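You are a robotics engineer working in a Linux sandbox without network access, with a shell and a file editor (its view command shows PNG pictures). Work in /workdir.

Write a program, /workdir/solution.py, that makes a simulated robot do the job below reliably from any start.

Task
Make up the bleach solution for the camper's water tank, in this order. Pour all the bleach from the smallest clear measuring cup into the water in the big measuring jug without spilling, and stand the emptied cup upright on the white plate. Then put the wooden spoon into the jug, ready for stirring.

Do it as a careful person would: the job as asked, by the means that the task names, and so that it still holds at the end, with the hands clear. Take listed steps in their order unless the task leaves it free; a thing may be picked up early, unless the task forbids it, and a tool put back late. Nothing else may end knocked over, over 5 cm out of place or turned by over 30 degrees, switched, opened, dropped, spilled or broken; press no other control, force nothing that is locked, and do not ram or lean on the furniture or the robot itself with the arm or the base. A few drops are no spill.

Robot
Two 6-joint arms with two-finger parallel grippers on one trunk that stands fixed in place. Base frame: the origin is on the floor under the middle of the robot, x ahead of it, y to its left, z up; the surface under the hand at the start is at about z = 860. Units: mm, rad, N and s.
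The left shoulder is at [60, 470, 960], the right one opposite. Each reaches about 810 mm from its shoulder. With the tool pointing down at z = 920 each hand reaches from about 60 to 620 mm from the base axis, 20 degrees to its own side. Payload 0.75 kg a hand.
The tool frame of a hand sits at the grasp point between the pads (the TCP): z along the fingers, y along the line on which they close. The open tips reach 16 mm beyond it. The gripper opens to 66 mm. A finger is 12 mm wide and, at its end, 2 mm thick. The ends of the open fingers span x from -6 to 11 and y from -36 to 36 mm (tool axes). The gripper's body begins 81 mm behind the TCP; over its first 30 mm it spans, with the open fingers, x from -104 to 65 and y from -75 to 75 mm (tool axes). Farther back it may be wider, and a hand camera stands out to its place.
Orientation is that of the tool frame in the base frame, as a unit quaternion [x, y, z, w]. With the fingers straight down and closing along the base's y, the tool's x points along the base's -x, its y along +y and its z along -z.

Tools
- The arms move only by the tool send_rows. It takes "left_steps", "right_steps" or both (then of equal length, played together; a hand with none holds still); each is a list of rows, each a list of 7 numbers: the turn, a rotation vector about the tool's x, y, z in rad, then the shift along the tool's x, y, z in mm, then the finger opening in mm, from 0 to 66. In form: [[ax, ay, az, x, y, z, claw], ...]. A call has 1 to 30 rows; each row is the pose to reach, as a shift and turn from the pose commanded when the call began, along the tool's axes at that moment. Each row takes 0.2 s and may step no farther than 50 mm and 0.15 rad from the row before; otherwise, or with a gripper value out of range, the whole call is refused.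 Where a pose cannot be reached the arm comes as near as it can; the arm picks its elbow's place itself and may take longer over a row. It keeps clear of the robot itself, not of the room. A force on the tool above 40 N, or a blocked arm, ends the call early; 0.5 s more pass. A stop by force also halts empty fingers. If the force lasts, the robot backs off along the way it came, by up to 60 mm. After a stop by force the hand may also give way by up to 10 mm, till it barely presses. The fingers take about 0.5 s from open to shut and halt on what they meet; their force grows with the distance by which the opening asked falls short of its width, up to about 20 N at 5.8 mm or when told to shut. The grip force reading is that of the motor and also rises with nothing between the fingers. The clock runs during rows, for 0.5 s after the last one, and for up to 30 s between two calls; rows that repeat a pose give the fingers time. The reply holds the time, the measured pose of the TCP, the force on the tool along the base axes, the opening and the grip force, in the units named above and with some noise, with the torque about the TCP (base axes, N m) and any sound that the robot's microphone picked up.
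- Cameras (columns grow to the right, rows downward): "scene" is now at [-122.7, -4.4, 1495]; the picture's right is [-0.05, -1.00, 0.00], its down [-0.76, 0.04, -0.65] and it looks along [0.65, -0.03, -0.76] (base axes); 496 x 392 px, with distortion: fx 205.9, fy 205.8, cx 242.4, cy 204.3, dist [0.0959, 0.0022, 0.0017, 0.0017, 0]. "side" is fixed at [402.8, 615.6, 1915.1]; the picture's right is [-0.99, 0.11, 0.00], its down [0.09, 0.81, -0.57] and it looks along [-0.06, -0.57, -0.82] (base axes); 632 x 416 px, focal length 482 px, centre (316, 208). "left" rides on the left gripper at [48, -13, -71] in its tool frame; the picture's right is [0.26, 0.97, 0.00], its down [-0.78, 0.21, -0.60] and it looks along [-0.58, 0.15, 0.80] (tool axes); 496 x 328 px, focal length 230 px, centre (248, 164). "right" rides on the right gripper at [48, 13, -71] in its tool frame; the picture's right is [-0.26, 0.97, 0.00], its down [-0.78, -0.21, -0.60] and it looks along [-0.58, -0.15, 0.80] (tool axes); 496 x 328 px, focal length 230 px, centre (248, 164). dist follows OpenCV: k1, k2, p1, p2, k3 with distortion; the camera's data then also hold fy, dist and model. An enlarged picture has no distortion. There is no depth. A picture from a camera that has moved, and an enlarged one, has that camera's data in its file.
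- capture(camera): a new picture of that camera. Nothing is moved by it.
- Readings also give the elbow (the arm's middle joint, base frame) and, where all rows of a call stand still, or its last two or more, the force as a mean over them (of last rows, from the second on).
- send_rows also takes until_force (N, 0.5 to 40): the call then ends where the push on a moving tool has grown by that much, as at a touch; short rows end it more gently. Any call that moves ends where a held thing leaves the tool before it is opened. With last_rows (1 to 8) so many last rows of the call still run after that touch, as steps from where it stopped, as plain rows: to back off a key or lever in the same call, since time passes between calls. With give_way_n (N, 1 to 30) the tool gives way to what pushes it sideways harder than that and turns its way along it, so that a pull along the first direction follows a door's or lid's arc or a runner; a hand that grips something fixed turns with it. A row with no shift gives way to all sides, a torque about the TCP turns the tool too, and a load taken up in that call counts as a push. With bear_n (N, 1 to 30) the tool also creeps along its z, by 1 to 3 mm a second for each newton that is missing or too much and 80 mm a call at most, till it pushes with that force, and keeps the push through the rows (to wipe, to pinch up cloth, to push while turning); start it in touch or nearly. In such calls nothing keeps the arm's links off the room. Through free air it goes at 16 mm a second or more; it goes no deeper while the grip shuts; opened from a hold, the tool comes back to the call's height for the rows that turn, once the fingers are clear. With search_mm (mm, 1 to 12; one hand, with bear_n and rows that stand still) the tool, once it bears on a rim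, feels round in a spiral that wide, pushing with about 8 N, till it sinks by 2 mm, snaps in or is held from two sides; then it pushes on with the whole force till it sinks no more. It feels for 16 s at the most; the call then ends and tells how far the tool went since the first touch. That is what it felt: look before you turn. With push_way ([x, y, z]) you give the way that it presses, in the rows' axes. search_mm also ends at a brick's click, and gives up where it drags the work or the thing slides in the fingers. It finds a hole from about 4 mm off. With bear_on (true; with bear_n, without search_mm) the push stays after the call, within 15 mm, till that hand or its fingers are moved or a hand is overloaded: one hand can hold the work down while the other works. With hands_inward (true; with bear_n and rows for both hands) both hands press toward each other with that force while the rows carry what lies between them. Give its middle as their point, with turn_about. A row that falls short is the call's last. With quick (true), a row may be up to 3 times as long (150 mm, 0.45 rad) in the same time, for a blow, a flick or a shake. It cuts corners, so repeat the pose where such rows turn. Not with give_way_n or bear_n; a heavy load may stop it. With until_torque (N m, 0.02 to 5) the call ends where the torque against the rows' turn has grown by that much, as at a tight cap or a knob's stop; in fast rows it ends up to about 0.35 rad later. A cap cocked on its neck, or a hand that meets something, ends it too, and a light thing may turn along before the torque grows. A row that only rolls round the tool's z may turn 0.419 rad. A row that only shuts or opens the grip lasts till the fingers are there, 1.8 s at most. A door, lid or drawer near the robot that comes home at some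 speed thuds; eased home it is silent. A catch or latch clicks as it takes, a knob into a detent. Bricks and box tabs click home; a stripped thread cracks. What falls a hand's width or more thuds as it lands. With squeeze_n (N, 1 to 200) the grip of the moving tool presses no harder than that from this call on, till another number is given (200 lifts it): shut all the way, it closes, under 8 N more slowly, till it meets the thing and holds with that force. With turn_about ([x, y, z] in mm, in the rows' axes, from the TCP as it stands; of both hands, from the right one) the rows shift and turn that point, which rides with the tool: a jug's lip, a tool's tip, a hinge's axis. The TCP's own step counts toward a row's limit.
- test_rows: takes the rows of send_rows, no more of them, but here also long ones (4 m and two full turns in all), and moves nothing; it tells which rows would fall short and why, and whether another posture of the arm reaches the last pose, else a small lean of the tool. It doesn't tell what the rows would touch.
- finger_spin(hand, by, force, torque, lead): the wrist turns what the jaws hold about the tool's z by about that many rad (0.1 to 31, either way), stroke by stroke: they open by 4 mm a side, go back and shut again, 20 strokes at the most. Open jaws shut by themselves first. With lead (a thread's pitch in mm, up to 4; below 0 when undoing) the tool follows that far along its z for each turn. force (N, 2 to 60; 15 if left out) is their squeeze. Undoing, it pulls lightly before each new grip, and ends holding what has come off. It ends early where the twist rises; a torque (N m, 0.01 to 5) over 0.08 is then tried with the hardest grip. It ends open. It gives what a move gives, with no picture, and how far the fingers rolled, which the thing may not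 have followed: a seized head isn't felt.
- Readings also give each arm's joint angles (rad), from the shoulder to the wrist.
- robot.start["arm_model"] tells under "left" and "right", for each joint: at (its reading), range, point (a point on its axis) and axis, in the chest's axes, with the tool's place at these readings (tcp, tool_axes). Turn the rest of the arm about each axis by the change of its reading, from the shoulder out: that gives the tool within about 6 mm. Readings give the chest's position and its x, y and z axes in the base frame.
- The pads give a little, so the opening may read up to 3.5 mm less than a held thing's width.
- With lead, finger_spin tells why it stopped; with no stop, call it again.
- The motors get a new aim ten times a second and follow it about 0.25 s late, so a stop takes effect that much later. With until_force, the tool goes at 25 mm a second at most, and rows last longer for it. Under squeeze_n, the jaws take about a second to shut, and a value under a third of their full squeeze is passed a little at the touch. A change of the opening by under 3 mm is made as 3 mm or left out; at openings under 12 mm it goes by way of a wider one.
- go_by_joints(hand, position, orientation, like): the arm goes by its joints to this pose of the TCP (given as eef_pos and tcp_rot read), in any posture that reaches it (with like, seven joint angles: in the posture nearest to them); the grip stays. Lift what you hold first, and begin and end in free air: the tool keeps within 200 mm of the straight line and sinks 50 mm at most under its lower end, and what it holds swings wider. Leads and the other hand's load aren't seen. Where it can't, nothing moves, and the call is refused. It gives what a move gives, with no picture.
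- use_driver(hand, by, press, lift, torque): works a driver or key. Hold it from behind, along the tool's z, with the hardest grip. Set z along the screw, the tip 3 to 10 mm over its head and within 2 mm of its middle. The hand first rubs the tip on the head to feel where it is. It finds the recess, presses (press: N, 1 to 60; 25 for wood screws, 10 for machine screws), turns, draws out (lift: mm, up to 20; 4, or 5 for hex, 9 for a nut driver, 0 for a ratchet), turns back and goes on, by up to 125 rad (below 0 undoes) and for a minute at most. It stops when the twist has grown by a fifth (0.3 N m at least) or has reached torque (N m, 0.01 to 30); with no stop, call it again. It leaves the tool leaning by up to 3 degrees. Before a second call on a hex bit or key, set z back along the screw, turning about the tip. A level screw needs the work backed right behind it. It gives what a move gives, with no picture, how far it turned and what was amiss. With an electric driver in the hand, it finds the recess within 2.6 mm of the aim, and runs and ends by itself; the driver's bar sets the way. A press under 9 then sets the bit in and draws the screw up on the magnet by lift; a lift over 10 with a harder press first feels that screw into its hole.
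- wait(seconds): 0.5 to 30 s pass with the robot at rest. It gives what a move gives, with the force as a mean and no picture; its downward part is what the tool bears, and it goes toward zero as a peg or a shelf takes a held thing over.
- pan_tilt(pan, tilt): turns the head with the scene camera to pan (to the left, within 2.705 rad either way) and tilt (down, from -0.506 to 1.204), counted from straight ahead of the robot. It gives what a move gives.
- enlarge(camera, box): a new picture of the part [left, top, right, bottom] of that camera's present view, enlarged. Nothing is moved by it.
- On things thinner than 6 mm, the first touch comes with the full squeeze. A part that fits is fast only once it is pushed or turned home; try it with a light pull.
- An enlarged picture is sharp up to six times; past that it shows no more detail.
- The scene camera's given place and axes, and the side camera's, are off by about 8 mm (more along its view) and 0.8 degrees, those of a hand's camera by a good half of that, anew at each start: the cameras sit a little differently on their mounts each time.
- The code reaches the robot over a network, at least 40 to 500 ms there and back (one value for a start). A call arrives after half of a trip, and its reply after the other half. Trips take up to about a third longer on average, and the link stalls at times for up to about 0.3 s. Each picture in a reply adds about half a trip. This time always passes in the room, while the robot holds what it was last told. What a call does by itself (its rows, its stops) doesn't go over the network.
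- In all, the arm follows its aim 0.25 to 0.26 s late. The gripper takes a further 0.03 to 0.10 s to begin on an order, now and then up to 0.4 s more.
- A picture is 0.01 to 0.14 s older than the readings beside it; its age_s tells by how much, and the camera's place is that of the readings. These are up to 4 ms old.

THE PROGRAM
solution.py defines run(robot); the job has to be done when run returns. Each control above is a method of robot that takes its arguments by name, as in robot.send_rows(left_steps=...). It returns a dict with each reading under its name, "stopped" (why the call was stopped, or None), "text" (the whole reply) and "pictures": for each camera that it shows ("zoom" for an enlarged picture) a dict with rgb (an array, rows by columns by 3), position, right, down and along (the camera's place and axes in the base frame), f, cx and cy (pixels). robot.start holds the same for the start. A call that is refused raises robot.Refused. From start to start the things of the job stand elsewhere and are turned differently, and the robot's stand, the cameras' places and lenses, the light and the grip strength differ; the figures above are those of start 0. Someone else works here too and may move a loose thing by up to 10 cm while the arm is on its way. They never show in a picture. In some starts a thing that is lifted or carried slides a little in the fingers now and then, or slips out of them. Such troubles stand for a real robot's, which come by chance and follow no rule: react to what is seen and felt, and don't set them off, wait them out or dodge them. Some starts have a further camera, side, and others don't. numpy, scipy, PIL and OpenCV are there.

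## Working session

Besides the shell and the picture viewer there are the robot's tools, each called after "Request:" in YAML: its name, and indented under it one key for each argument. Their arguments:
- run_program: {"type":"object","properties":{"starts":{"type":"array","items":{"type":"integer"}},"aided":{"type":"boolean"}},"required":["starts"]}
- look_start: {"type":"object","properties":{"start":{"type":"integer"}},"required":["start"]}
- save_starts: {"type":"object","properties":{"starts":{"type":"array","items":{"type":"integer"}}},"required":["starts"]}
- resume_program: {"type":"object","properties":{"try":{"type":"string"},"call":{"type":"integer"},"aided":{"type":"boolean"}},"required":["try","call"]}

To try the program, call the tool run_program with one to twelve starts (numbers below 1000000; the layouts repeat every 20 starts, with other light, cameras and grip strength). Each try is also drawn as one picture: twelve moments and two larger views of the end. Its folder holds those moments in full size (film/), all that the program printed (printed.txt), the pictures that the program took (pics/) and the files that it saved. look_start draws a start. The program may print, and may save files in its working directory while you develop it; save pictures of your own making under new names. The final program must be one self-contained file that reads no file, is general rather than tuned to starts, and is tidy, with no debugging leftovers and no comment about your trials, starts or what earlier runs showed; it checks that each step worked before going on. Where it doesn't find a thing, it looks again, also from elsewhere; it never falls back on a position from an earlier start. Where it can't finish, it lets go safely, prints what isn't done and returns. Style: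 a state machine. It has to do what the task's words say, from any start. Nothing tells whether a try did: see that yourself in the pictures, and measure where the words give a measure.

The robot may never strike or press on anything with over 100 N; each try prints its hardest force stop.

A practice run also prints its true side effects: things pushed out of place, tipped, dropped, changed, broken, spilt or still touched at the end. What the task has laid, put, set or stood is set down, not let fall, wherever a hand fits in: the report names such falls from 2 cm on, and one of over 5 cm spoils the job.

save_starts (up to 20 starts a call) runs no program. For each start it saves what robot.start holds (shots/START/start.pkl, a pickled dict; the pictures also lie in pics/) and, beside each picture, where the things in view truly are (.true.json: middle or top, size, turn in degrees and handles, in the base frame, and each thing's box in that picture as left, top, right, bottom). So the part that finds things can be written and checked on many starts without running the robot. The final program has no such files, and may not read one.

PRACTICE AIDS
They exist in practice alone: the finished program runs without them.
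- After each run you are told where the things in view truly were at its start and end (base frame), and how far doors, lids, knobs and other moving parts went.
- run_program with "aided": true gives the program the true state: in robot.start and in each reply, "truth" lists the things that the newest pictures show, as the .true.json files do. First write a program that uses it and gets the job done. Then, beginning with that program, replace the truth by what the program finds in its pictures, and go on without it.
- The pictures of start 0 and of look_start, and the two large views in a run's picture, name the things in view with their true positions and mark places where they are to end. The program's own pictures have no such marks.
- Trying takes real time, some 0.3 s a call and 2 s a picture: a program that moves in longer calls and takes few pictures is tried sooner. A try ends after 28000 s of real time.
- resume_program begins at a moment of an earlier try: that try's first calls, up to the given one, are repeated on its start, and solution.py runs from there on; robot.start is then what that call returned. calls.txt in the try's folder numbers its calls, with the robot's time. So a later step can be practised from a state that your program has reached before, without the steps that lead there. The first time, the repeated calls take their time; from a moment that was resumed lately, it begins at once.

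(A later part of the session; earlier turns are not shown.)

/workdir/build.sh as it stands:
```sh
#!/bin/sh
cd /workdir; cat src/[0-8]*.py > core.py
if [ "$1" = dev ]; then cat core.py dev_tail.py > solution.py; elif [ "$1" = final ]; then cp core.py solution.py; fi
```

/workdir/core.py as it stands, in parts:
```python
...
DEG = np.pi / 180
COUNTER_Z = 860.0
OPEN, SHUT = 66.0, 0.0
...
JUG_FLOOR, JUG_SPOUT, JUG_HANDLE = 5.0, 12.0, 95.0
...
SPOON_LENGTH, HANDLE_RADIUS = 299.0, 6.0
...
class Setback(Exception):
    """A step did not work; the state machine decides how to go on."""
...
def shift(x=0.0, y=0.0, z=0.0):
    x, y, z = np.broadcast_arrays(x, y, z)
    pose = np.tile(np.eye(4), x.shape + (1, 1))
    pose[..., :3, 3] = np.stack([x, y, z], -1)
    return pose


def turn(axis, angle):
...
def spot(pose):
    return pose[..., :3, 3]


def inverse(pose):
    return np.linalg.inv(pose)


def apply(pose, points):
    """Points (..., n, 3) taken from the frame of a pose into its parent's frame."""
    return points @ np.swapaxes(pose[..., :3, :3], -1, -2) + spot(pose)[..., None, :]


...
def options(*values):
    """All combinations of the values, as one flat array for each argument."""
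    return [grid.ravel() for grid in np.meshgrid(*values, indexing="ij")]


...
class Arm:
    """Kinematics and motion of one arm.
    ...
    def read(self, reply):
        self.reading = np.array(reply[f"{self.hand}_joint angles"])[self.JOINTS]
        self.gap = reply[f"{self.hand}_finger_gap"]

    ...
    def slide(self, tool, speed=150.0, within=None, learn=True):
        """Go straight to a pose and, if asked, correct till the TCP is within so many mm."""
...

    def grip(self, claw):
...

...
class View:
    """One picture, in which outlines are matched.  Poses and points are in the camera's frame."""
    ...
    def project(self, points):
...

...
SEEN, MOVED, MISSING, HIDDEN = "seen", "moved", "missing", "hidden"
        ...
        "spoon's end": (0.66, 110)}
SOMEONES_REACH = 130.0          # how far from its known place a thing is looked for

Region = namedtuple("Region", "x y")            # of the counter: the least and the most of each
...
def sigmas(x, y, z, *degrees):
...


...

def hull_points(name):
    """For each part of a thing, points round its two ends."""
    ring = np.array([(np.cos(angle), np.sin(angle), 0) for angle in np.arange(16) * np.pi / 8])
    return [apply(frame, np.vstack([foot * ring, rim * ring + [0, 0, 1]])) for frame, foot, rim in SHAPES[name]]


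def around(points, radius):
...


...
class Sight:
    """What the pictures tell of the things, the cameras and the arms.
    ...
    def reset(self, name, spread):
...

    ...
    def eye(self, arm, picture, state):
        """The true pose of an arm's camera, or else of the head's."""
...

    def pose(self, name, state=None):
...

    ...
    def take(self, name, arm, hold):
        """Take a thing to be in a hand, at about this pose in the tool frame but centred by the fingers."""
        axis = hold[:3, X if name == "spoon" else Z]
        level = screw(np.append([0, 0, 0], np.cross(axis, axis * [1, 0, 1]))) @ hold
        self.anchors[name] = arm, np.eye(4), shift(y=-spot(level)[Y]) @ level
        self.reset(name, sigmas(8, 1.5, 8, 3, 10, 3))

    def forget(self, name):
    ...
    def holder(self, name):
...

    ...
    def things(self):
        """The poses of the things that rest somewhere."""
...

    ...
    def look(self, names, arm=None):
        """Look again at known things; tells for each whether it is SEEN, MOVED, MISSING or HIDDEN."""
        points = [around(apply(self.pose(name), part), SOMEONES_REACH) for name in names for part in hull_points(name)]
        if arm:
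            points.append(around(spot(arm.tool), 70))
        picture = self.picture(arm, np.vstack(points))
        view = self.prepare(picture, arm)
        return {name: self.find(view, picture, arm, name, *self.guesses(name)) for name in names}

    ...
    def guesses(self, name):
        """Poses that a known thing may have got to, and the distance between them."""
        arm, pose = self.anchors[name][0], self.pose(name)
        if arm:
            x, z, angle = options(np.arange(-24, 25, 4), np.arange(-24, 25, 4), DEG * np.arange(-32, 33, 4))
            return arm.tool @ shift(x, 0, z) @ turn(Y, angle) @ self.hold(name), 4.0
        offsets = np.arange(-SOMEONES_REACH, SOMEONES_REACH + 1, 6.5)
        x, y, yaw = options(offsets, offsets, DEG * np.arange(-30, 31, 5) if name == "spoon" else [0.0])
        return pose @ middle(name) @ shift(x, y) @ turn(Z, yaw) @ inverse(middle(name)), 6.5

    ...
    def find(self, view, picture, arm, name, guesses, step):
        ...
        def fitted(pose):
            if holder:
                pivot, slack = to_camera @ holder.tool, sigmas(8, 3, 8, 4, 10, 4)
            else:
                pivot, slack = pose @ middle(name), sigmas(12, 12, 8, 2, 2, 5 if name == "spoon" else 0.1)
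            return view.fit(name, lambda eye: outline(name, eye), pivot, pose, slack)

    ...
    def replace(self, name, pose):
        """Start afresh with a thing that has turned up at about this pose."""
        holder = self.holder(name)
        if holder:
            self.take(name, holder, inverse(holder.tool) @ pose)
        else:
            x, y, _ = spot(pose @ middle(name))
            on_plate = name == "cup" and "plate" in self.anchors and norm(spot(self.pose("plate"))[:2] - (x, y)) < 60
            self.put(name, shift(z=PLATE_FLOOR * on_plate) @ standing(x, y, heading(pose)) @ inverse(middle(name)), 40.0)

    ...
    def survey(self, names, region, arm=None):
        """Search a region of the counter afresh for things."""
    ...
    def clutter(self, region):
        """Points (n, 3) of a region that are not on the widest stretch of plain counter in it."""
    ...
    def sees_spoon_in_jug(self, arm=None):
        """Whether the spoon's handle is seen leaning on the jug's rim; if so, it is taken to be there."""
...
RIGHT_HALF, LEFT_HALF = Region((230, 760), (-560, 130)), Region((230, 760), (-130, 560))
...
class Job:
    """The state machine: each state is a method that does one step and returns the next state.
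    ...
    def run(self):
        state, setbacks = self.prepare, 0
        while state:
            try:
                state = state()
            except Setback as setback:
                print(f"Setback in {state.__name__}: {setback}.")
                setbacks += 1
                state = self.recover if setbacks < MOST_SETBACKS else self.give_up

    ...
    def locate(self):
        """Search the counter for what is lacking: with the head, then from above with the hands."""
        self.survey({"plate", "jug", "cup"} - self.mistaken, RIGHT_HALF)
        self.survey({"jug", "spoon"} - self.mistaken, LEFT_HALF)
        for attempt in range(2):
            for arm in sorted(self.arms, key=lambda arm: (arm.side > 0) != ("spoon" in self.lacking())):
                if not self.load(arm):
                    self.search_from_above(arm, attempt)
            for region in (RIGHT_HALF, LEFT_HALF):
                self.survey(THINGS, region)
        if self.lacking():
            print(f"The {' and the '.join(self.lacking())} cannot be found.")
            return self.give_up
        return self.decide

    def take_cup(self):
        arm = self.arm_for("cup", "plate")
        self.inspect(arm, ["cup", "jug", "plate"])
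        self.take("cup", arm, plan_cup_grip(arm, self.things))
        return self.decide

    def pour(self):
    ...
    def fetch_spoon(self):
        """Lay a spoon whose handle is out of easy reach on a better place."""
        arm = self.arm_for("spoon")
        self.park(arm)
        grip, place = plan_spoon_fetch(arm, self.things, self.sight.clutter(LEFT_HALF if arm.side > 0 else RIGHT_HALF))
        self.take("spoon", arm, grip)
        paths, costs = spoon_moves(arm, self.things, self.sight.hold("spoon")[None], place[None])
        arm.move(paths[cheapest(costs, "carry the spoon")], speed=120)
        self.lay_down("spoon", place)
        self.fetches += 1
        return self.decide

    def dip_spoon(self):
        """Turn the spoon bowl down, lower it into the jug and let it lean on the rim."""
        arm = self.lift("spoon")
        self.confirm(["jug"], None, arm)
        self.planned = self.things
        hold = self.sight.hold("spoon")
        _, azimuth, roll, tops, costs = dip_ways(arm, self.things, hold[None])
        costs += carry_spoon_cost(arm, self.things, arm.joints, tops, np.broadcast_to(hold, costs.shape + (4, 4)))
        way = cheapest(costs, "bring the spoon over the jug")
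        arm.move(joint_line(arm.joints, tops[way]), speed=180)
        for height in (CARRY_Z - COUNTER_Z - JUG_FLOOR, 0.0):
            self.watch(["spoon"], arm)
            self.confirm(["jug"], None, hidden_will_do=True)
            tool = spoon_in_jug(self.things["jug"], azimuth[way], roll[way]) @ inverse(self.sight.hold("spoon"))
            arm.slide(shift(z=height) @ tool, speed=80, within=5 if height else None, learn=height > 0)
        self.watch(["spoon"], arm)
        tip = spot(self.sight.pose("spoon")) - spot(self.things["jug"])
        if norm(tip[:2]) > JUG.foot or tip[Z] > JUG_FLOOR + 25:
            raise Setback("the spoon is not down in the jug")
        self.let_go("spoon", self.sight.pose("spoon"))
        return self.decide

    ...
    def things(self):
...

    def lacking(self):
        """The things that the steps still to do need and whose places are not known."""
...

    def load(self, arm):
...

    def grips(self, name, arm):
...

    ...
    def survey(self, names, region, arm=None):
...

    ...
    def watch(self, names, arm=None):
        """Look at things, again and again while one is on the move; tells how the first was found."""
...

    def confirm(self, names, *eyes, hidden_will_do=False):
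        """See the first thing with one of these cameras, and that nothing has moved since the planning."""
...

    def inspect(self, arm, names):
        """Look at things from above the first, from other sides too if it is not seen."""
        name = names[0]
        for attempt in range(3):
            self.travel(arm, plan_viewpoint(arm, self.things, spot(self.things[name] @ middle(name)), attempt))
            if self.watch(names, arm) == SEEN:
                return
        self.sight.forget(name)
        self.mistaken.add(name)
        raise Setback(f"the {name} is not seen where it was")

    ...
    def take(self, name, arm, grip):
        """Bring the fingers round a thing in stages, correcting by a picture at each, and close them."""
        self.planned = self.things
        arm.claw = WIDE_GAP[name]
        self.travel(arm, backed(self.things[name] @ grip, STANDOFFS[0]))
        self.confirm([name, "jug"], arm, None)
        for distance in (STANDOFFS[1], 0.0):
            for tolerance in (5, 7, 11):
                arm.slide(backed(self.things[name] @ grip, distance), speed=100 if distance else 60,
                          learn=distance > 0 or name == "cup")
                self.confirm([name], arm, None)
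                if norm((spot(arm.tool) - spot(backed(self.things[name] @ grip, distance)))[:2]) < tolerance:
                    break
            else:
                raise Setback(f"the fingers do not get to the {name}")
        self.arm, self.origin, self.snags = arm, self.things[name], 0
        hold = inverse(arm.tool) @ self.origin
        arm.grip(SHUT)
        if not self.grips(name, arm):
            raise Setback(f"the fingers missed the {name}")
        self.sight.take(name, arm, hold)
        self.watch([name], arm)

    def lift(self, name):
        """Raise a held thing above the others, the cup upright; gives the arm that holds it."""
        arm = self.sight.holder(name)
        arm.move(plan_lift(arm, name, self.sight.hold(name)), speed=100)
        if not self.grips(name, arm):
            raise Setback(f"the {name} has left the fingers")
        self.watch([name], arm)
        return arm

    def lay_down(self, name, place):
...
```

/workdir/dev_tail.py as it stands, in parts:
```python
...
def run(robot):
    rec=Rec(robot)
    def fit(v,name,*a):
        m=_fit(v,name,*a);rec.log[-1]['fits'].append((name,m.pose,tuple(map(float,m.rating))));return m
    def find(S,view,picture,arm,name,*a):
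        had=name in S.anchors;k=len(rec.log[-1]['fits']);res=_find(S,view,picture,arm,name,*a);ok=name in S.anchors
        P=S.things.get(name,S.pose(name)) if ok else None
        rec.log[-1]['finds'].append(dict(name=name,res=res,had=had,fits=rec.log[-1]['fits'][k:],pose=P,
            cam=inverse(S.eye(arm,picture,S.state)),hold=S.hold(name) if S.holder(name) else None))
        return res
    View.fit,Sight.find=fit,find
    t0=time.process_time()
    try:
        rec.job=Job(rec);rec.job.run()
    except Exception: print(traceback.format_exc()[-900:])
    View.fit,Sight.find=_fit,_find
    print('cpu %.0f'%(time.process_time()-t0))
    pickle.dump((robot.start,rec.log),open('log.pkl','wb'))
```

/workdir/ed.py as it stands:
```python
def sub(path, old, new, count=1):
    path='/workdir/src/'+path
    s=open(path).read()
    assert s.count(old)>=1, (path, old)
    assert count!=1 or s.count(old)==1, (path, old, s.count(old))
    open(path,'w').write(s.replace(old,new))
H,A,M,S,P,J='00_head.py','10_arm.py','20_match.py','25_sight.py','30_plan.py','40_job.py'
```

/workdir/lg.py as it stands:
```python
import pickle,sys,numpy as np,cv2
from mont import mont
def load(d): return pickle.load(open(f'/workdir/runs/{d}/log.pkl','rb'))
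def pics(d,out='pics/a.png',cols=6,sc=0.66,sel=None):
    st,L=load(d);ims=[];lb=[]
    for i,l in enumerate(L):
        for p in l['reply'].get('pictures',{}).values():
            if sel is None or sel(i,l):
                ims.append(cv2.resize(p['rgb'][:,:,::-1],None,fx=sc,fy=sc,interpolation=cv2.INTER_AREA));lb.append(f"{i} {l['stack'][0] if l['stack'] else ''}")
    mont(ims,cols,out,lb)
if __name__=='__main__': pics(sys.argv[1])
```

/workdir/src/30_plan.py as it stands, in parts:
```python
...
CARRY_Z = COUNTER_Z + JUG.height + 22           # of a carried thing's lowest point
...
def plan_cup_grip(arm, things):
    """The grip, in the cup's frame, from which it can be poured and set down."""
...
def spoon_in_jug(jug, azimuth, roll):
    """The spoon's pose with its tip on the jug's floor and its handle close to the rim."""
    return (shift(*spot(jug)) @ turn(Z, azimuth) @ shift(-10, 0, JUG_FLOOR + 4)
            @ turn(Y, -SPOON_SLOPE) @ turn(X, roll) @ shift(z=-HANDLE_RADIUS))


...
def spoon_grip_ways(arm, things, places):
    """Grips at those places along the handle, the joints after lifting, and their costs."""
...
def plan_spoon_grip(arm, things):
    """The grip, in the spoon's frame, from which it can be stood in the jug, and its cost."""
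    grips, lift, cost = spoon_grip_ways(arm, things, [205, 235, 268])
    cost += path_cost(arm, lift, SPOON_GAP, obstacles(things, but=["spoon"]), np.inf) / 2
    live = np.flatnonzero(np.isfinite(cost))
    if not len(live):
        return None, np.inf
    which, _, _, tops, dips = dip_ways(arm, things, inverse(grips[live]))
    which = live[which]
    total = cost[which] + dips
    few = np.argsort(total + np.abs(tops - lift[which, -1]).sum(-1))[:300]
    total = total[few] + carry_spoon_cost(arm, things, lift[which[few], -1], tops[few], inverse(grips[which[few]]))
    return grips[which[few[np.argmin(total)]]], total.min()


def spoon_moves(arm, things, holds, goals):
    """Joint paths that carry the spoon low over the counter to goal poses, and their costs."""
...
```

```bash
cd /workdir && cat g1.py; python g1.py 008_start11 008_start12 008_start13 008_start14 008_start17 008_start10 007_start15 2>&1 | cut -c1-220
```

```text
from v import *
np.set_printoptions(precision=1)
for d in sys.argv[1:]:
  st,L=load(d)
  class F: start=st
  A={h:Arm(F,h) for h in('right','left')};a=A['left']
  for i,l in enumerate(L):
    r=l['reply']
    if l['call']=='send_rows' and 'left_steps' in l['args']:
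        a.read(r);a.offset=L[min(i+2,len(L)-1)]['offsets']['left'];T=a.tool
        if T[2,3]<900: print(d[-7:],i,l['stack'][-3:-1],'tcp z %.1f'%(T[2,3]-860),'slant %.0f'%(180-lean(T)/DEG),'F',r['left_wrist_force'],'gap',r['left_finger_gap'],'rows',len(l['args']['left_steps']),[spot(f['hold']@shift(205,0,6)) for f in L[i+1]['finds'] if f['hold'] is not None])
start11 54 ['move', 'send'] tcp z 16.6 slant 0 F [3.9, -3.5, 21.7] gap 44.9 rows 7 []
start11 56 ['grip', 'send'] tcp z 17.2 slant 1 F [0.7, -1.0, -0.7] gap 21.8 rows 2 []
start11 58 ['grip', 'send'] tcp z 17.2 slant 1 F [0.5, -1.9, 0.2] gap 43.7 rows 2 []
start11 70 ['move', 'send'] tcp z 16.0 slant 0 F [5.4, -3.9, 19.7] gap 44.5 rows 7 []
start11 72 ['grip', 'send'] tcp z 15.9 slant 0 F [-5.5, 2.4, -2.0] gap 24.6 rows 2 []
start11 74 ['grip', 'send'] tcp z 15.9 slant 0 F [1.8, -0.9, 1.4] gap 44.5 rows 2 []
start11 86 ['move', 'send'] tcp z 15.9 slant 0 F [-0.7, -0.6, 18.9] gap 44.9 rows 7 []
start11 88 ['grip', 'send'] tcp z 15.7 slant 0 F [-0.8, -0.7, -2.0] gap 10.9 rows 2 []
start11 90 ['grip', 'send'] tcp z 15.7 slant 1 F [1.4, -0.8, 1.5] gap 44.5 rows 2 []
start11 116 ['move', 'send'] tcp z 17.8 slant 30 F [-3.8, -3.2, 13.8] gap 44.5 rows 7 []
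start11 118 ['grip', 'send'] tcp z 18.1 slant 30 F [-1.7, 1.9, -1.9] gap 17.2 rows 2 []
start11 120 ['grip', 'send'] tcp z 17.9 slant 30 F [-0.2, -2.6, -0.1] gap 43.3 rows 2 []
start11 131 ['move', 'send'] tcp z 18.3 slant 30 F [-13.7, 5.7, 16.8] gap 44.5 rows 7 []
start11 133 ['grip', 'send'] tcp z 17.7 slant 30 F [-0.3, 1.5, -4.4] gap 32.8 rows 2 []
start11 135 ['grip', 'send'] tcp z 17.7 slant 30 F [2.1, -3.1, 0.0] gap 44.1 rows 2 []
start11 146 ['move', 'send'] tcp z 18.5 slant 30 F [-10.9, 3.5, 15.6] gap 44.5 rows 7 []
start11 148 ['move', 'send'] tcp z 18.5 slant 30 F [-15.8, 7.6, 16.2] gap 44.9 rows 3 []
start11 150 ['grip', 'send'] tcp z 18.3 slant 30 F [0.1, -0.2, -0.9] gap 17.9 rows 2 []
start11 152 ['grip', 'send'] tcp z 18.5 slant 30 F [-0.3, -0.4, -1.2] gap 44.1 rows 2 []
start11 163 ['move', 'send'] tcp z 18.4 slant 30 F [-15.8, 10.9, 14.8] gap 44.5 rows 7 []
start11 165 ['grip', 'send'] tcp z 18.0 slant 30 F [0.5, 1.2, -1.6] gap 16.0 rows 2 []
start11 167 ['grip', 'send'] tcp z 17.9 slant 30 F [0.8, -0.4, -2.2] gap 44.1 rows 2 []
start11 178 ['move', 'send'] tcp z 19.3 slant 30 F [-15.4, 13.4, 13.9] gap 44.5 rows 7 []
start11 180 ['grip', 'send'] tcp z 18.5 slant 30 F [1.2, -1.1, -1.0] gap 11.3 rows 2 []
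start11 182 ['grip', 'send'] tcp z 19.6 slant 30 F [0.5, -1.5, -0.4] gap 44.1 rows 2 []
start11 193 ['move', 'send'] tcp z 19.4 slant 30 F [-16.2, 6.5, 23.9] gap 44.9 rows 7 []
start11 195 ['move', 'send'] tcp z 20.0 slant 30 F [-16.9, 13.6, 10.8] gap 44.5 rows 3 []
start11 197 ['grip', 'send'] tcp z 19.1 slant 30 F [0.3, 2.2, -3.4] gap 20.7 rows 2 []
start11 199 ['grip', 'send'] tcp z 20.0 slant 30 F [-1.3, 1.3, -0.7] gap 43.7 rows 2 []
start11 211 ['move', 'send'] tcp z 20.1 slant 30 F [-10.0, 8.3, 6.7] gap 44.1 rows 7 []
start11 213 ['grip', 'send'] tcp z 18.9 slant 30 F [-8.6, 10.8, 3.3] gap 11.3 rows 2 [array([-50.7,  -0.1,  44.3])]
start12 53 ['move', 'send'] tcp z 14.0 slant 1 F [2.3, -1.5, 12.5] gap 44.2 rows 7 []
start12 55 ['grip', 'send'] tcp z 13.5 slant 0 F [-0.4, 0.6, 14.0] gap 11.2 rows 2 [array([32.9,  0.4,  8.6])]
start13 51 ['move', 'send'] tcp z 17.0 slant 0 F [2.8, -1.7, 15.9] gap 44.5 rows 6 []
start13 53 ['grip', 'send'] tcp z 16.6 slant 0 F [-4.6, 4.3, 13.6] gap 10.9 rows 2 [array([ 1. , -0. ,  8.6])]
start14 55 ['move', 'send'] tcp z 15.4 slant 1 F [0.8, -0.6, 13.1] gap 44.3 rows 7 []
start14 57 ['grip', 'send'] tcp z 15.4 slant 0 F [-0.2, 1.3, -2.1] gap 35.1 rows 2 []
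start14 59 ['grip', 'send'] tcp z 15.1 slant 0 F [5.6, -0.2, 2.8] gap 65.9 rows 2 []
start14 69 ['move', 'send'] tcp z 14.2 slant 0 F [4.1, -1.8, 16.6] gap 44.6 rows 7 []
start14 71 ['grip', 'send'] tcp z 14.3 slant 0 F [-3.1, 0.0, -2.0] gap 14.1 rows 2 []
start14 73 ['grip', 'send'] tcp z 14.8 slant 0 F [0.2, -0.5, -0.2] gap 44.1 rows 2 []
start14 84 ['move', 'send'] tcp z 14.5 slant 0 F [2.2, -0.3, 14.3] gap 44.3 rows 7 []
start14 86 ['grip', 'send'] tcp z 14.7 slant 0 F [-1.3, -0.8, 0.9] gap 10.9 rows 2 []
start14 88 ['grip', 'send'] tcp z 14.7 slant 0 F [-0.5, 0.4, -0.2] gap 43.9 rows 2 []
start14 99 ['move', 'send'] tcp z 14.5 slant 1 F [1.0, -1.3, 15.1] gap 44.2 rows 6 []
start14 101 ['grip', 'send'] tcp z 14.4 slant 0 F [0.5, -0.7, -0.9] gap 16.4 rows 2 []
start14 103 ['grip', 'send'] tcp z 14.4 slant 0 F [4.4, 0.9, 2.2] gap 44.3 rows 2 []
start14 114 ['move', 'send'] tcp z 14.7 slant 1 F [-0.3, -0.6, 13.2] gap 44.3 rows 7 []
start14 116 ['grip', 'send'] tcp z 14.9 slant 1 F [-4.8, -0.5, -1.7] gap 33.8 rows 2 []
start14 118 ['grip', 'send'] tcp z 15.4 slant 1 F [-0.7, 0.6, -0.2] gap 43.8 rows 2 []
start14 129 ['move', 'send'] tcp z 14.6 slant 1 F [1.7, -0.9, 11.5] gap 43.9 rows 7 []
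start14 131 ['grip', 'send'] tcp z 15.0 slant 1 F [-7.7, 0.6, 11.1] gap 10.9 rows 2 [array([ 1.8, -0. ,  6.5])]
start14 147 ['move', 'send'] tcp z 14.4 slant 0 F [0.6, 0.4, 11.0] gap 44.0 rows 7 []
start14 149 ['grip', 'send'] tcp z 14.2 slant 0 F [0.2, 0.2, 0.1] gap 16.1 rows 2 []
start14 151 ['grip', 'send'] tcp z 14.0 slant 0 F [2.4, 0.1, -3.5] gap 43.0 rows 2 []
start14 162 ['move', 'send'] tcp z 14.7 slant 1 F [2.4, 0.2, 16.8] gap 44.5 rows 7 []
start14 164 ['grip', 'send'] tcp z 13.3 slant 0 F [4.1, -1.1, 4.5] gap 10.9 rows 2 []
start14 166 ['grip', 'send'] tcp z 14.7 slant 1 F [10.8, -0.6, -3.9] gap 42.4 rows 2 []
start14 177 ['move', 'send'] tcp z 14.8 slant 1 F [1.1, -0.3, 11.9] gap 44.3 rows 6 []
start14 179 ['grip', 'send'] tcp z 14.1 slant 1 F [1.1, -0.4, -1.0] gap 21.5 rows 2 []
start14 181 ['grip', 'send'] tcp z 15.6 slant 1 F [15.8, -0.4, -10.2] gap 41.2 rows 2 []
start14 192 ['move', 'send'] tcp z 14.6 slant 1 F [0.9, 0.3, 7.7] gap 43.9 rows 7 []
start14 194 ['grip', 'send'] tcp z 14.4 slant 0 F [-7.5, -0.7, 15.2] gap 29.3 rows 2 []
start14 196 ['grip', 'send'] tcp z 14.4 slant 0 F [-15.2, 0.5, 16.2] gap 41.6 rows 2 []
start14 207 ['move', 'send'] tcp z 14.3 slant 1 F [2.9, -1.4, 12.3] gap 43.6 rows 7 []
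start14 209 ['grip', 'send'] tcp z 13.8 slant 0 F [-6.2, -1.1, 3.9] gap 24.1 rows 2 []
start14 211 ['grip', 'send'] tcp z 14.3 slant 0 F [-3.9, 0.1, -0.4] gap 44.4 rows 2 []
start14 222 ['move', 'send'] tcp z 14.4 slant 1 F [2.7, 1.1, 12.4] gap 43.7 rows 7 []
start14 224 ['grip', 'send'] tcp z 14.1 slant 0 F [-5.1, 0.3, 16.1] gap 29.5 rows 2 []
Traceback (most recent call last):
  File "/workdir/g1.py", line 11, in <module>
    if T[2,3]<900: print(d[-7:],i,l['stack'][-3:-1],'tcp z %.1f'%(T[2,3]-860),'slant %.0f'%(180-lean(T)/DEG),'F',r['left_wrist_force'],'gap',r['left_finger_gap'],'rows',len(l['args']['left_steps']),[spot(f['hold']@shift(
                                                                                                                                                                                                                            
IndexError: list index out of range
```

```bash
cd /workdir && python v.py 008_start13 2>&1 | cut -c1-200 | sed -n 18,50p; ls runs/008_start13; cat runs/008_start13/printed.txt; sed -n 52,72p runs/008_start13/calls.txt | cut -c1-250
```

```text
37 stand_cup s  | plate seen 0.99/572 e[-3.  3.  0.] | cup seen 0.94/117 te[ 4. -2.  1.] h[  2.   0. -10.] 0/1
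39 stand_cup r  | plate seen 0.97/214 e[-3.  2.  0.] | cup seen 0.79/209 te[ 4. -2.  0.] h[  1.  -0. -11.] 1/1
43 check_cup r  | cup seen 0.69/233 e[ 0.  4. -0.] | plate seen 0.97/279 e[-3.  1.  1.]
46 take_spoon l  | spoon seen 0.81/658 e[-8.  1. -0.] 1 | jug seen 0.73/249 e[-5.  2.  0.] 1
48 take_spoon l  | spoon seen 0.81/504 e[-7.  1. -0.] 1 | jug hidden 0.00/0 e[-4.  0.  0.] 1
50 take_spoon l  | spoon seen 0.79/450 e[-5. -0. -0.] 1
52 take_spoon l  | spoon seen 0.72/410 e[-6. -0. -0.] 1
54 take_spoon l  | spoon seen 0.64/394 te[ 5.  1. -1.] h[ 1. -0.  9.] 1/3
56 dip_spoon l  | spoon moved 0.66/382 te[ 7. 12. -5.] h[12.  0. 15.] 10/13
57 dip_spoon l  | spoon seen 0.66/385 te[ 7. 11. -4.] h[11.  0. 15.] 10/13
58 dip_spoon s  | jug seen 0.92/503 e[-2.  0.  0.] 1
62 dip_spoon l  | spoon seen 0.63/375 te[  1. -14. -13.] h[12.  0. 15.] 96/93
63 dip_spoon s  | jug seen 0.88/434 e[-2.  0.  0.] 1
65 dip_spoon l  | spoon seen 0.65/381 te[ -3. -13. -12.] h[12.  0. 16.] 92/89
66 dip_spoon s  | jug seen 0.92/455 e[-2.  0.  0.] 1
67 dip_spoon STOP stopped in row 9 (left hand): the held thing left the tool; the comman
74 locate s  | spoon missing 0.53/483 
76 locate l  | spoon missing 0.11/23 
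78 locate l  | spoon missing 0.70/44 
81 locate r  | spoon moved 0.75/217 e[222. 137.   4.] 23
84 take_spoon l  | spoon missing 0.07/500 e[222. 137.   4.] 23 | jug hidden 0.61/111 e[-3.  0.  0.] 1
86 take_spoon l  | spoon missing 0.07/493 e[222. 137.   4.] 23 | jug hidden 0.98/56 e[-3.  0.  0.] 1
88 take_spoon l  | spoon missing 0.16/22 e[222. 137.   4.] 23 | jug hidden 0.98/56 e[-3.  0.  0.] 1
93 locate l  | spoon missing 0.15/51 
95 locate l  | spoon missing 0.67/52 
98 locate r  | spoon missing 0.60/202 
100 locate r  | spoon missing 0.47/364 
102 locate s  | spoon moved 0.71/434 e[-252.  176.    4.] -87
104 take_spoon l  | spoon missing 0.55/302 e[-252.  176.    4.] -87 | jug seen 0.92/525 e[-3.  1.  0.] 1
106 take_spoon l  | spoon missing 0.46/55 e[-252.  176.    4.] -88 | jug seen 0.87/348 e[-3.  0.  0.] 1
108 take_spoon l  | spoon missing 0.48/241 e[-251.  176.    4.] -88 | jug seen 0.86/220 e[-3.  0.  0.] 1
113 locate l  | spoon missing 0.03/43 
115 locate l  | spoon missing 0.10/52 
calls.txt
film
film.png
log.pkl
pics
printed.txt
solution.py
Setback in dip_spoon: the left arm was stopped: stopped in row 9 (left hand): the held thing left the tool; the commanded pose is now the measured one.
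Setback in take_spoon: the spoon is not seen where it was.
Setback in take_spoon: the spoon is not seen where it was.
Setback in take_spoon: the spoon is not seen where it was.
Setback in take_spoon: the spoon is not seen where it was.
Setback in take_spoon: the spoon is not seen where it was.
Setback in take_spoon: the spoon is not seen where it was.
Setback in take_spoon: the spoon is not seen where it was.
Setback in take_spoon: the spoon is not seen where it was.
Setback in take_spoon: the spoon is not seen where it was.
Setback in take_spoon: the spoon is not seen where it was.
Setback in take_spoon: the spoon is not seen where it was.
Not done: put the spoon into the jug; make sure that the cup still stands on the plate
cpu 120
52 102.7 s send_rows
53 103.0 s enlarge
54 105.1 s send_rows
55 105.4 s enlarge
56 109.2 s send_rows
57 109.5 s enlarge
58 110.3 s enlarge
59 111.1 s enlarge
60 118.2 s send_rows
61 125.0 s send_rows
62 126.8 s send_rows
63 127.2 s enlarge
64 127.9 s enlarge
65 130.0 s send_rows
66 130.3 s enlarge
67 131.1 s enlarge
68 134.3 s send_rows
69 135.3 s go_by_joints
70 136.8 s send_rows
71 143.6 s send_rows
72 147.0 s send_rows
```

```bash
cd /workdir && cat > e1.py <<'EOF'
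from ed import *
# --- held spoon pivots at the pinch
sub(S,'''def hull_points(name):''','''def pinch(name, hold):
    """The pose, in the tool frame, about which a held thing may turn in the fingers."""
    if name == "cup":
        return np.eye(4)
    return hold @ shift(spot(inverse(hold) @ shift(*PINCH))[X], 0, HANDLE_RADIUS)


def hull_points(name):''')
sub(S,'''SOMEONES_REACH = 130.0          # how far from its known place a thing is looked for
''','''SOMEONES_REACH = 130.0          # how far from its known place a resting thing is looked for
PINCH = (2.0, 0.0, 9.0)         # where the fingertips hold the spoon's handle, in the tool frame
''')
sub(S,'''        self.anchors[name] = arm, np.eye(4), shift(y=-spot(level)[Y]) @ level
        self.reset(name, sigmas(8, 1.5, 8, 3, 10, 3))
''','''        hold = shift(y=-spot(level)[Y]) @ level
        self.anchors[name] = arm, pinch(name, hold), inverse(pinch(name, hold)) @ hold
        self.reset(name, sigmas(8, 1.5, 8, 3, 10, 3) if name == "cup" else sigmas(8, 1, 1.5, 8, 10, 2))
''')
sub(S,'''        points = [around(apply(self.pose(name), part), SOMEONES_REACH) for name in names for part in hull_points(name)]
''','''        points = [around(apply(self.pose(name), part), 70 if self.holder(name) else SOMEONES_REACH)
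                  for name in names for part in hull_points(name)]
''')
sub(S,'''            x, z, angle = options(np.arange(-24, 25, 4), np.arange(-24, 25, 4), DEG * np.arange(-32, 33, 4))
            return arm.tool @ shift(x, 0, z) @ turn(Y, angle) @ self.hold(name), 4.0
''','''            slides = [np.arange(-24, 25, 4)] * 2 if name == "cup" else [np.arange(-48, 49, 4), [0.0]]
            x, z, angle = options(*slides, DEG * np.arange(-36, 37, 4 if name == "cup" else 1.5))
            pivot = arm.tool @ pinch(name, self.hold(name))
            return pivot @ turn(Y, angle) @ shift(x, 0, z) @ inverse(pivot) @ pose, 4.0
''')
sub(S,'''                pivot, slack = to_camera @ holder.tool, sigmas(8, 3, 8, 4, 10, 4)
''','''                tool = to_camera @ holder.tool
                pivot = tool @ pinch(name, inverse(tool) @ pose)
                slack = sigmas(8, 3, 8, 4, 10, 4) if name == "cup" else sigmas(8, 3, 3, 8, 6, 3)
''')
sub(S,'''            self.take(name, holder, inverse(holder.tool) @ pose)
''','''            hold = inverse(holder.tool) @ pose
            self.take(name, holder, hold if name == "cup" else shift(*PINCH - spot(pinch(name, hold))) @ hold)
''')
# --- job
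sub(J,'''            except Setback as setback:
                print(f"Setback in {state.__name__}: {setback}.")
''','''            except Exception as setback:
                print(f"Setback in {state.__name__}: {setback}.")
''')
sub(J,'''            except Setback as setback:
                print(f"The {arm.hand}''','''            except Exception as setback:
                print(f"The {arm.hand}''')
sub(J,'''        self.survey({"plate", "jug", "cup"} - self.mistaken, RIGHT_HALF)
''','''        if self.lacking() == ["spoon"] and self.to_do[0].thing == "spoon":
            self.sight.sees_spoon_in_jug()
        self.survey({"plate", "jug", "cup"} - self.mistaken, RIGHT_HALF)
''')
sub(J,'''        paths, costs = spoon_moves(arm, self.things, self.sight.hold("spoon")[None], place[None])
''','''        paths, costs = spoon_moves(arm, {**self.things, "spoon": self.origin}, self.sight.hold("spoon")[None], place[None])
''')
sub(J,'''        for height in (CARRY_Z - COUNTER_Z - JUG_FLOOR, 0.0):
            self.watch(["spoon"], arm)
            self.confirm(["jug"], None, hidden_will_do=True)
            tool = spoon_in_jug(self.things["jug"], azimuth[way], roll[way]) @ inverse(self.sight.hold("spoon"))
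            arm.slide(shift(z=height) @ tool, speed=80, within=5 if height else None, learn=height > 0)
        self.watch(["spoon"], arm)
''','''        for height in (CARRY_Z - COUNTER_Z - JUG_FLOOR, 45.0, 0.0):
            self.confirm(["spoon"], None, arm, hidden_will_do=not height)
            self.confirm(["jug"], None, hidden_will_do=True)
            tool = spoon_in_jug(self.things["jug"], azimuth[way], roll[way]) @ inverse(self.sight.hold("spoon"))
            arm.slide(shift(z=height) @ tool, speed=80, within=5 if height > 100 else None, learn=height > 100)
''')
sub(J,'''        hold = inverse(arm.tool) @ self.origin
        arm.grip(SHUT)
        if not self.grips(name, arm):
            raise Setback(f"the fingers missed the {name}")
        self.sight.take(name, arm, hold)
        self.watch([name], arm)
''','''        if name == "spoon":             # take the weight off the fingertips, so that they can slide
            arm.slide(shift(z=0.7) @ arm.tool, learn=False)
        hold = inverse(arm.tool) @ self.origin
        arm.grip(SHUT)
        if not self.grips(name, arm):
            raise Setback(f"the fingers missed the {name}")
        self.sight.take(name, arm, hold)
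''')
sub(J,'''            raise Setback(f"the {name} has left the fingers")
        self.watch([name], arm)
        return arm
''','''            raise Setback(f"the {name} has left the fingers")
        self.measure_hold(name)
        return arm
''')
sub(J,'''        arm = self.sight.holder(name)
        self.watch([name], arm)
        arm.slide(shift(z=-3)''','''        arm = self.sight.holder(name)
        self.measure_hold(name)
        arm.slide(shift(z=-3)''')
sub(J,'''    def inspect(self, arm, names):''','''    def measure_hold(self, name):
        """See how a thing sits in the fingers: the cup from close by, the long spoon from afar."""
        if name == "cup" or self.watch([name]) != SEEN:
            self.watch([name], self.sight.holder(name))

    def inspect(self, arm, names):''')
sub(J,'''        self.take("cup", arm, plan_cup_grip(arm, self.things))
''','''        self.take("cup", arm, plan_cup_grip(arm, self.things))
        self.measure_hold("cup")
''')
sub(P,'[205, 235, 268]','[205, 235, 262]')
sub(P,'shift(-10, 0, JUG_FLOOR + 4)','shift(-16, 0, JUG_FLOOR + 4)')
EOF
python e1.py && python - <<'EOF'
s=open('/workdir/dev_tail.py').read()
s=s.replace('''    t0=time.process_time()
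''','''    t0=time.process_time()
    def wrap(f):
        def g(J):
            try: return f(J)
            except Setback: raise
            except Exception: print(traceback.format_exc()[-700:]);raise
        g.__name__=f.__name__;return g
    for n in 'prepare decide locate take_cup pour stand_cup check_cup take_spoon fetch_spoon dip_spoon check_spoon recover'.split(): setattr(Job,n,wrap(getattr(Job,n)))
    _tc=Job.take_cup
    def take_cup(J):
        if not hasattr(J,'probed'):
            J.probed=1;put=Sight.put;Sight.put=lambda *a:None
            if J.sight.sees_spoon_in_jug(): print('FALSE spoon in jug')
            Sight.put=put
        return _tc(J)
    Job.take_cup=take_cup
''')
open('/workdir/dev_tail.py','w').write(s)
EOF
./build.sh dev && python -c "import solution" && cat t4.py
```

```text
from lay import *
import time,sys
np.set_printoptions(suppress=True,linewidth=200,precision=2)
def clut(i):
    L=json.load(open(f'/workdir/shots/{i}/pics/000_scene.true.json'))['things']+json.load(open(f'/workdir/shots/{i}/pics/000_side.true.json'))['things']
    b=[t for t in L if 'inner sink' in t['name'] and 'button' in t['name']][0]['centre'];dx,dy=b[0]-297,b[1]-379
    x,y=options(np.arange(230,760,4.),np.arange(-130,560,4.))
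    m=(x<310+dx)|((x>545+dx)&(y>320+dy))|(x>750)|(x>660+dx)&(y<250+dy)|(y<-125)|(y>553)|(x<235)
    return np.stack([x,y,860+0*x],-1)[m]
if __name__=='__main__':
  for i in range(20):
    f=Fake(i);R=Arm(f,'right');Lf=Arm(f,'left');T=layout(i);t1=time.time();T['cup']=T['plate']
    g,c=plan_spoon_grip(Lf,T);s=f'{i} {c:.0f}'
    if c>45:
        g,goal=plan_spoon_fetch(Lf,T,clut(i));s+=f' fetch to {spot(goal)} {heading(goal)/DEG:.0f} then {plan_spoon_grip(Lf,{**T,"spoon":goal})[1]:.0f}'
    s+=f" | spoon {spot(g)[0]:.0f} slant {np.arcsin(-g[0,2])/DEG:.0f} flip {int(g[1,1]<0)} q {Lf.solve(T['spoon']@g)[2]:.2f}"
    print(s,f'{time.time()-t1:.1f}s')
```

```bash
cd /workdir && python t4.py
```

```text
0 5 | spoon 205 slant -0 flip 1 q 1.74 0.1s
1 6 | spoon 207 slant 15 flip 1 q 1.94 0.1s
2 8 | spoon 235 slant -0 flip 0 q 1.75 0.1s
3 8 | spoon 205 slant -0 flip 0 q 1.79 0.1s
4 8 | spoon 237 slant 15 flip 1 q 1.81 0.1s
5 inf fetch to [492.45 456.57 860.  ] -90 then 18 | spoon 103 slant -15 flip 0 q 1.20 2.6s
6 10 | spoon 205 slant -0 flip 0 q 1.70 0.1s
7 8 | spoon 205 slant -0 flip 0 q 1.78 0.1s
8 6 | spoon 207 slant 15 flip 0 q 1.60 0.2s
9 inf fetch to [397.09 193.61 860.  ] 60 then 6 | spoon 101 slant -30 flip 1 q 1.82 0.9s
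10 7 | spoon 205 slant -0 flip 1 q 1.68 0.1s
11 7 | spoon 207 slant 15 flip 0 q 1.94 0.1s
12 6 | spoon 235 slant -0 flip 0 q 1.84 0.1s
13 17 | spoon 205 slant -0 flip 1 q 1.51 0.1s
14 6 | spoon 205 slant -0 flip 1 q 1.99 0.1s
15 inf fetch to [453.13  39.49 860.  ] 90 then 5 | spoon 105 slant -0 flip 0 q 1.41 0.6s
16 6 | spoon 205 slant -0 flip 0 q 1.83 0.1s
17 inf fetch to [440.5  432.63 860.  ] -90 then 7 | spoon 103 slant -15 flip 0 q 1.54 0.8s
18 8 | spoon 237 slant 15 flip 1 q 1.99 0.1s
19 32 | spoon 203 slant -15 flip 0 q 1.49 0.1s
```

Request:
run_program:
  starts: [11,13,14,17]
  aided: true

```text
start 11: the program ran to its end; ended at 180 s after 126 calls; force stops 0; side effects: none; picture: runs/009_start11/film.png
truly, at the start (base frame, mm): small measuring cup middle [520.0, -84.0, 891.0], turned 123.0 degrees; measuring jug middle [448.0, 63.0, 932.0], turned 179.0 degrees; side plate middle [495.0, -400.0, 870.0], turned -154.0 degrees; wooden spoon middle [458.0, 278.0, 868.0], turned 20.0 degrees; outer sink cupboard door turn button middle [347.0, 501.0, 777.0], turned to 0.0 degrees (shut 0.0, open 90.0); sponge middle [430.0, -700.0, 876.0]; tank cupboard door turn button middle [347.0, -356.0, 777.0], turned to 0.0 degrees (shut 0.0, open 90.0); inner sink cupboard door turn button middle [347.0, 329.0, 777.0], turned to 0.0 degrees (shut 0.0, open 90.0)
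truly, at the end (base frame, mm): small measuring cup middle [501.0, -401.0, 897.0], turned 134.0 degrees; measuring jug middle [448.0, 63.0, 932.0], turned 179.0 degrees; side plate middle [495.0, -400.0, 870.0], turned -154.0 degrees; wooden spoon middle [488.0, 205.0, 868.0], turned 25.0 degrees; sponge middle [430.0, -700.0, 876.0]; outer sink cupboard door turn button middle [347.0, 501.0, 777.0], turned to 0.0 degrees (shut 0.0, open 90.0); tank cupboard door turn button middle [347.0, -356.0, 777.0], turned to 0.0 degrees (shut 0.0, open 90.0); inner sink cupboard door turn button middle [347.0, 329.0, 777.0], turned to 0.0 degrees (shut 0.0, open 90.0)
truly, parts that move: outer sink cupboard door turn button turns from 0 (shut) to 90 (open) degrees: 0 at the start, 0 to 0 on the way, 0 at the end; tank cupboard door turn button turns from 0 (shut) to 90 (open) degrees: 0 at the start, 0 to 0 on the way, 0 at the end; inner sink cupboard door turn button turns from 0 (shut) to 90 (open) degrees: 0 at the start, 0 to 0 on the way, 0 at the end; pump cupboard door turn button turns from 0 (shut) to 90 (open) degrees: 0 at the start, 0 to 0 on the way, 0 at the end; battery switch turns from 0 (shut) to 90 (open) degrees: 90 at the start, 90 to 90 on the way, 90 at the end; water pump switch turns from 0 (shut) to 50 (open) degrees: -0 at the start, -0 to -0 on the way, -0 at the end; light switch turns from 0 (shut) to 50 (open) degrees: -0 at the start, -0 to -0 on the way, -0 at the end; tank test button slides from 0 (shut) to 4 (open) mm: -0 at the start, -0 to -0 on the way, -0 at the end
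Setback in take_spoon: the spoon has moved.
Setback in fetch_spoon: there is no bare place to which the spoon can be fetched.
Setback in fetch_spoon: there is no bare place to which the spoon can be fetched.
Setback in fetch_spoon: there is no bare place to which the spoon can be fetched.
Setback in fetch_spoon: there is no bare place to which the spoon can be fetched.
Setback in fetch_spoon: there is no bare place to which the spoon can be fetched.
Setback in fetch_spoon: there is no bare place to which the spoon can be fetched.
Setback in fetch_spoon: there is no bare place to which the spoon can be fetched.
Setback in fetch_spoon: there is no bare place to which the spoon can be fetched.
Setback in fetch_spoon: there is no bare place to which the spoon can be fetched.
Setback in fetch_spoon: there is no bare place to which the spoon can be fetched.
Setback in fetch_spoon: there is no bare place to which the spoon can be fetched.
Not done: put the spoon into the jug; make sure that the cup still stands on the plate
cpu 23

start 13: the program ran to its end; ended at 180 s after 96 calls; force stops 0; side effects: none; picture: runs/009_start13/film.png
truly, at the start (base frame, mm): small measuring cup middle [524.0, -196.0, 891.0], turned -99.0 degrees; measuring jug middle [477.0, -71.0, 932.0], turned -9.0 degrees; side plate middle [433.0, -408.0, 870.0], turned 82.0 degrees; wooden spoon middle [389.0, 178.0, 868.0], turned 73.0 degrees; inner sink cupboard door turn button middle [297.0, 429.0, 777.0], turned to 0.0 degrees (shut 0.0, open 90.0); outer sink cupboard door turn button middle [297.0, 601.0, 777.0], turned to 0.0 degrees (shut 0.0, open 90.0); tank cupboard door turn button middle [296.0, -256.0, 777.0], turned to 0.0 degrees (shut 0.0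, open 90.0)
truly, at the end (base frame, mm): small measuring cup middle [434.0, -407.0, 897.0], turned -168.0 degrees; measuring jug middle [477.0, -71.0, 932.0], turned -9.0 degrees; side plate middle [433.0, -408.0, 870.0], turned 82.0 degrees; wooden spoon middle [425.0, -41.0, 997.0], turned -61.0 degrees; sponge middle [380.0, -600.0, 876.0]; inner sink cupboard door turn button middle [297.0, 429.0, 777.0], turned to 0.0 degrees (shut 0.0, open 90.0); outer sink cupboard door turn button middle [297.0, 601.0, 777.0], turned to 0.0 degrees (shut 0.0, open 90.0)
truly, parts that move: inner sink cupboard door turn button turns from 0 (shut) to 90 (open) degrees: 0 at the start, 0 to 0 on the way, 0 at the end; outer sink cupboard door turn button turns from 0 (shut) to 90 (open) degrees: 0 at the start, 0 to 0 on the way, 0 at the end; tank cupboard door turn button turns from 0 (shut) to 90 (open) degrees: 0 at the start, 0 to 0 on the way, 0 at the end; pump cupboard door turn button turns from 0 (shut) to 90 (open) degrees: 0 at the start, 0 to 0 on the way, 0 at the end; tank test button slides from 0 (shut) to 4 (open) mm: -0 at the start, -0 to -0 on the way, -0 at the end; light switch turns from 0 (shut) to 50 (open) degrees: -0 at the start, -0 to -0 on the way, -0 at the end; water pump switch turns from 0 (shut) to 50 (open) degrees: -0 at the start, -0 to -0 on the way, -0 at the end
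Setback in take_spoon: the spoon has moved.
Done: the bleach is in the jug, the cup is on the plate and the spoon is in the jug.
cpu 19

start 14: the program ran to its end; ended at 124 s after 77 calls; force stops 0; side effects: none; picture: runs/009_start14/film.png
truly, at the start (base frame, mm): small measuring cup middle [418.0, -25.0, 891.0], turned 87.0 degrees; measuring jug middle [544.0, 119.0, 932.0], turned -17.0 degrees; side plate middle [477.0, -299.0, 870.0], turned -173.0 degrees; wooden spoon middle [420.0, 371.0, 868.0], turned -88.0 degrees; sponge middle [480.0, -550.0, 876.0]; inner sink cupboard door turn button middle [397.0, 479.0, 777.0], turned to 0.0 degrees (shut 0.0, open 90.0); outer sink cupboard door turn button middle [397.0, 651.0, 777.0], turned to 0.0 degrees (shut 0.0, open 90.0)
truly, at the end (base frame, mm): small measuring cup middle [475.0, -298.0, 897.0], turned 53.0 degrees; measuring jug middle [544.0, 119.0, 932.0], turned -17.0 degrees; side plate middle [477.0, -299.0, 870.0], turned -173.0 degrees; wooden spoon middle [500.0, 156.0, 994.0], turned -34.0 degrees; sponge middle [480.0, -550.0, 876.0]; inner sink cupboard door turn button middle [397.0, 479.0, 777.0], turned to 0.0 degrees (shut 0.0, open 90.0)
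truly, parts that move: inner sink cupboard door turn button turns from 0 (shut) to 90 (open) degrees: 0 at the start, 0 to 0 on the way, 0 at the end; outer sink cupboard door turn button turns from 0 (shut) to 90 (open) degrees: 0 at the start, 0 to 0 on the way, 0 at the end; pump cupboard door turn button turns from 0 (shut) to 90 (open) degrees: 0 at the start, 0 to 0 on the way, 0 at the end; tank cupboard door turn button turns from 0 (shut) to 90 (open) degrees: 0 at the start, 0 to 0 on the way, 0 at the end; inner sink cupboard door turns from 0 (shut) to 110 (open) degrees: 0 at the start, 0 to 0 on the way, 0 at the end
Done: the bleach is in the jug, the cup is on the plate and the spoon is in the jug.
cpu 16

start 17: the program ran to its end; ended at 190 s after 98 calls; force stops 0; side effects: none; picture: runs/009_start17/film.png
truly, at the start (base frame, mm): small measuring cup middle [579.0, -156.0, 891.0], turned 56.0 degrees; measuring jug middle [552.0, -24.0, 932.0], turned -170.0 degrees; side plate middle [503.0, -377.0, 870.0], turned -137.0 degrees; wooden spoon middle [532.0, 206.0, 868.0], turned 118.0 degrees; sponge middle [480.0, -600.0, 876.0]; inner sink cupboard door turn button middle [397.0, 429.0, 777.0], turned to 0.0 degrees (shut 0.0, open 90.0); outer sink cupboard door turn button middle [397.0, 601.0, 777.0], turned to 0.0 degrees (shut 0.0, open 90.0); tank cupboard door turn button middle [397.0, -256.0, 777.0], turned to 0.0 degrees (shut 0.0, open 90.0)
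truly, at the end (base frame, mm): small measuring cup middle [506.0, -376.0, 897.0], turned -15.0 degrees; measuring jug middle [552.0, -24.0, 932.0], turned -170.0 degrees; side plate middle [503.0, -377.0, 870.0], turned -137.0 degrees; wooden spoon middle [552.0, 16.0, 989.0], turned -78.0 degrees; sponge middle [480.0, -600.0, 876.0]; inner sink cupboard door turn button middle [397.0, 429.0, 777.0], turned to 0.0 degrees (shut 0.0, open 90.0); outer sink cupboard door turn button middle [397.0, 601.0, 777.0], turned to 0.0 degrees (shut 0.0, open 90.0)
truly, parts that move: inner sink cupboard door turn button turns from 0 (shut) to 90 (open) degrees: 0 at the start, 0 to 0 on the way, 0 at the end; outer sink cupboard door turn button turns from 0 (shut) to 90 (open) degrees: 0 at the start, 0 to 0 on the way, 0 at the end; tank cupboard door turn button turns from 0 (shut) to 90 (open) degrees: 0 at the start, 0 to 0 on the way, 0 at the end; pump cupboard door turn button turns from 0 (shut) to 90 (open) degrees: 0 at the start, 0 to 0 on the way, 0 at the end; tank test button slides from 0 (shut) to 4 (open) mm: -0 at the start, -0 to -0 on the way, -0 at the end; light switch turns from 0 (shut) to 50 (open) degrees: -0 at the start, -0 to -0 on the way, -0 at the end; water pump switch turns from 0 (shut) to 50 (open) degrees: -0 at the start, -0 to -0 on the way, -0 at the end; inner sink cupboard door turns from 0 (shut) to 110 (open) degrees: 0 at the start, 0 to 0 on the way, 0 at the end
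Done: the bleach is in the jug, the cup is on the plate and the spoon is in the jug.
cpu 20
```

```bash
cd /workdir && cat > c2.py <<'EOF'
from v import *
d=sys.argv[1]
st,L=load(d)
i=[k for k,l in enumerate(L) if 'clutter' in l['stack']][0]
l=L[i];p=l['reply']['pictures']['zoom']
cam=[f['cam'] for k in range(i) for f in L[k]['finds'] if L[k]['args']['camera']=='scene'][-1]
class S: 
    state=None
    def picture(s,*a): return p
    def eye(s,*a): return inverse(cam)
cl=Sight.clutter(S(),LEFT_HALF)
v=View(p);im=p['rgb'][:,:,::-1].copy();im2=im.copy()
for u in v.project(apply(cam,cl)): cv2.circle(im2,tuple(np.round(u).astype(int)),0,(0,0,255),-1)
cv2.imwrite('pics/a.png',cv2.resize(np.hstack([im,im2]),None,fx=1.5,fy=1.5))
class F: start=st
a=Arm(F,'left');T=dict(l['things']);T['jug']=[f['pose'] for k in range(i) for f in L[k]['finds'] if f['name']=='jug'][-1]
pickle.dump((T,cl),open('c2.pkl','wb'))
print(plan_spoon_grip(a,T))
print(spoon_grip_ways(a,T,[105, 135, 165, 200, 240])[2].reshape(5,-1))
EOF
python c2.py 009_start11; for s in 13 14 17; do python v.py 009_start$s | grep -E "dip_spoon|check_spoon|fetch|end " | cut -c1-160; echo; done
```

```text
(None, inf)
[[inf inf inf inf inf inf 19. 32.  7. 16. inf inf]
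 [inf inf inf inf inf inf  5. 16. inf inf inf inf]
 [inf inf inf inf 42. 54. inf inf inf inf inf inf]
 [inf inf inf inf inf inf inf inf inf inf inf inf]
 [inf inf inf inf inf inf inf inf inf inf inf inf]]
90 g l  end 0.68/176

71 g l  end 0.65/231 end 0.85/208

92 g l  end 0.41/257 end 0.68/178
```

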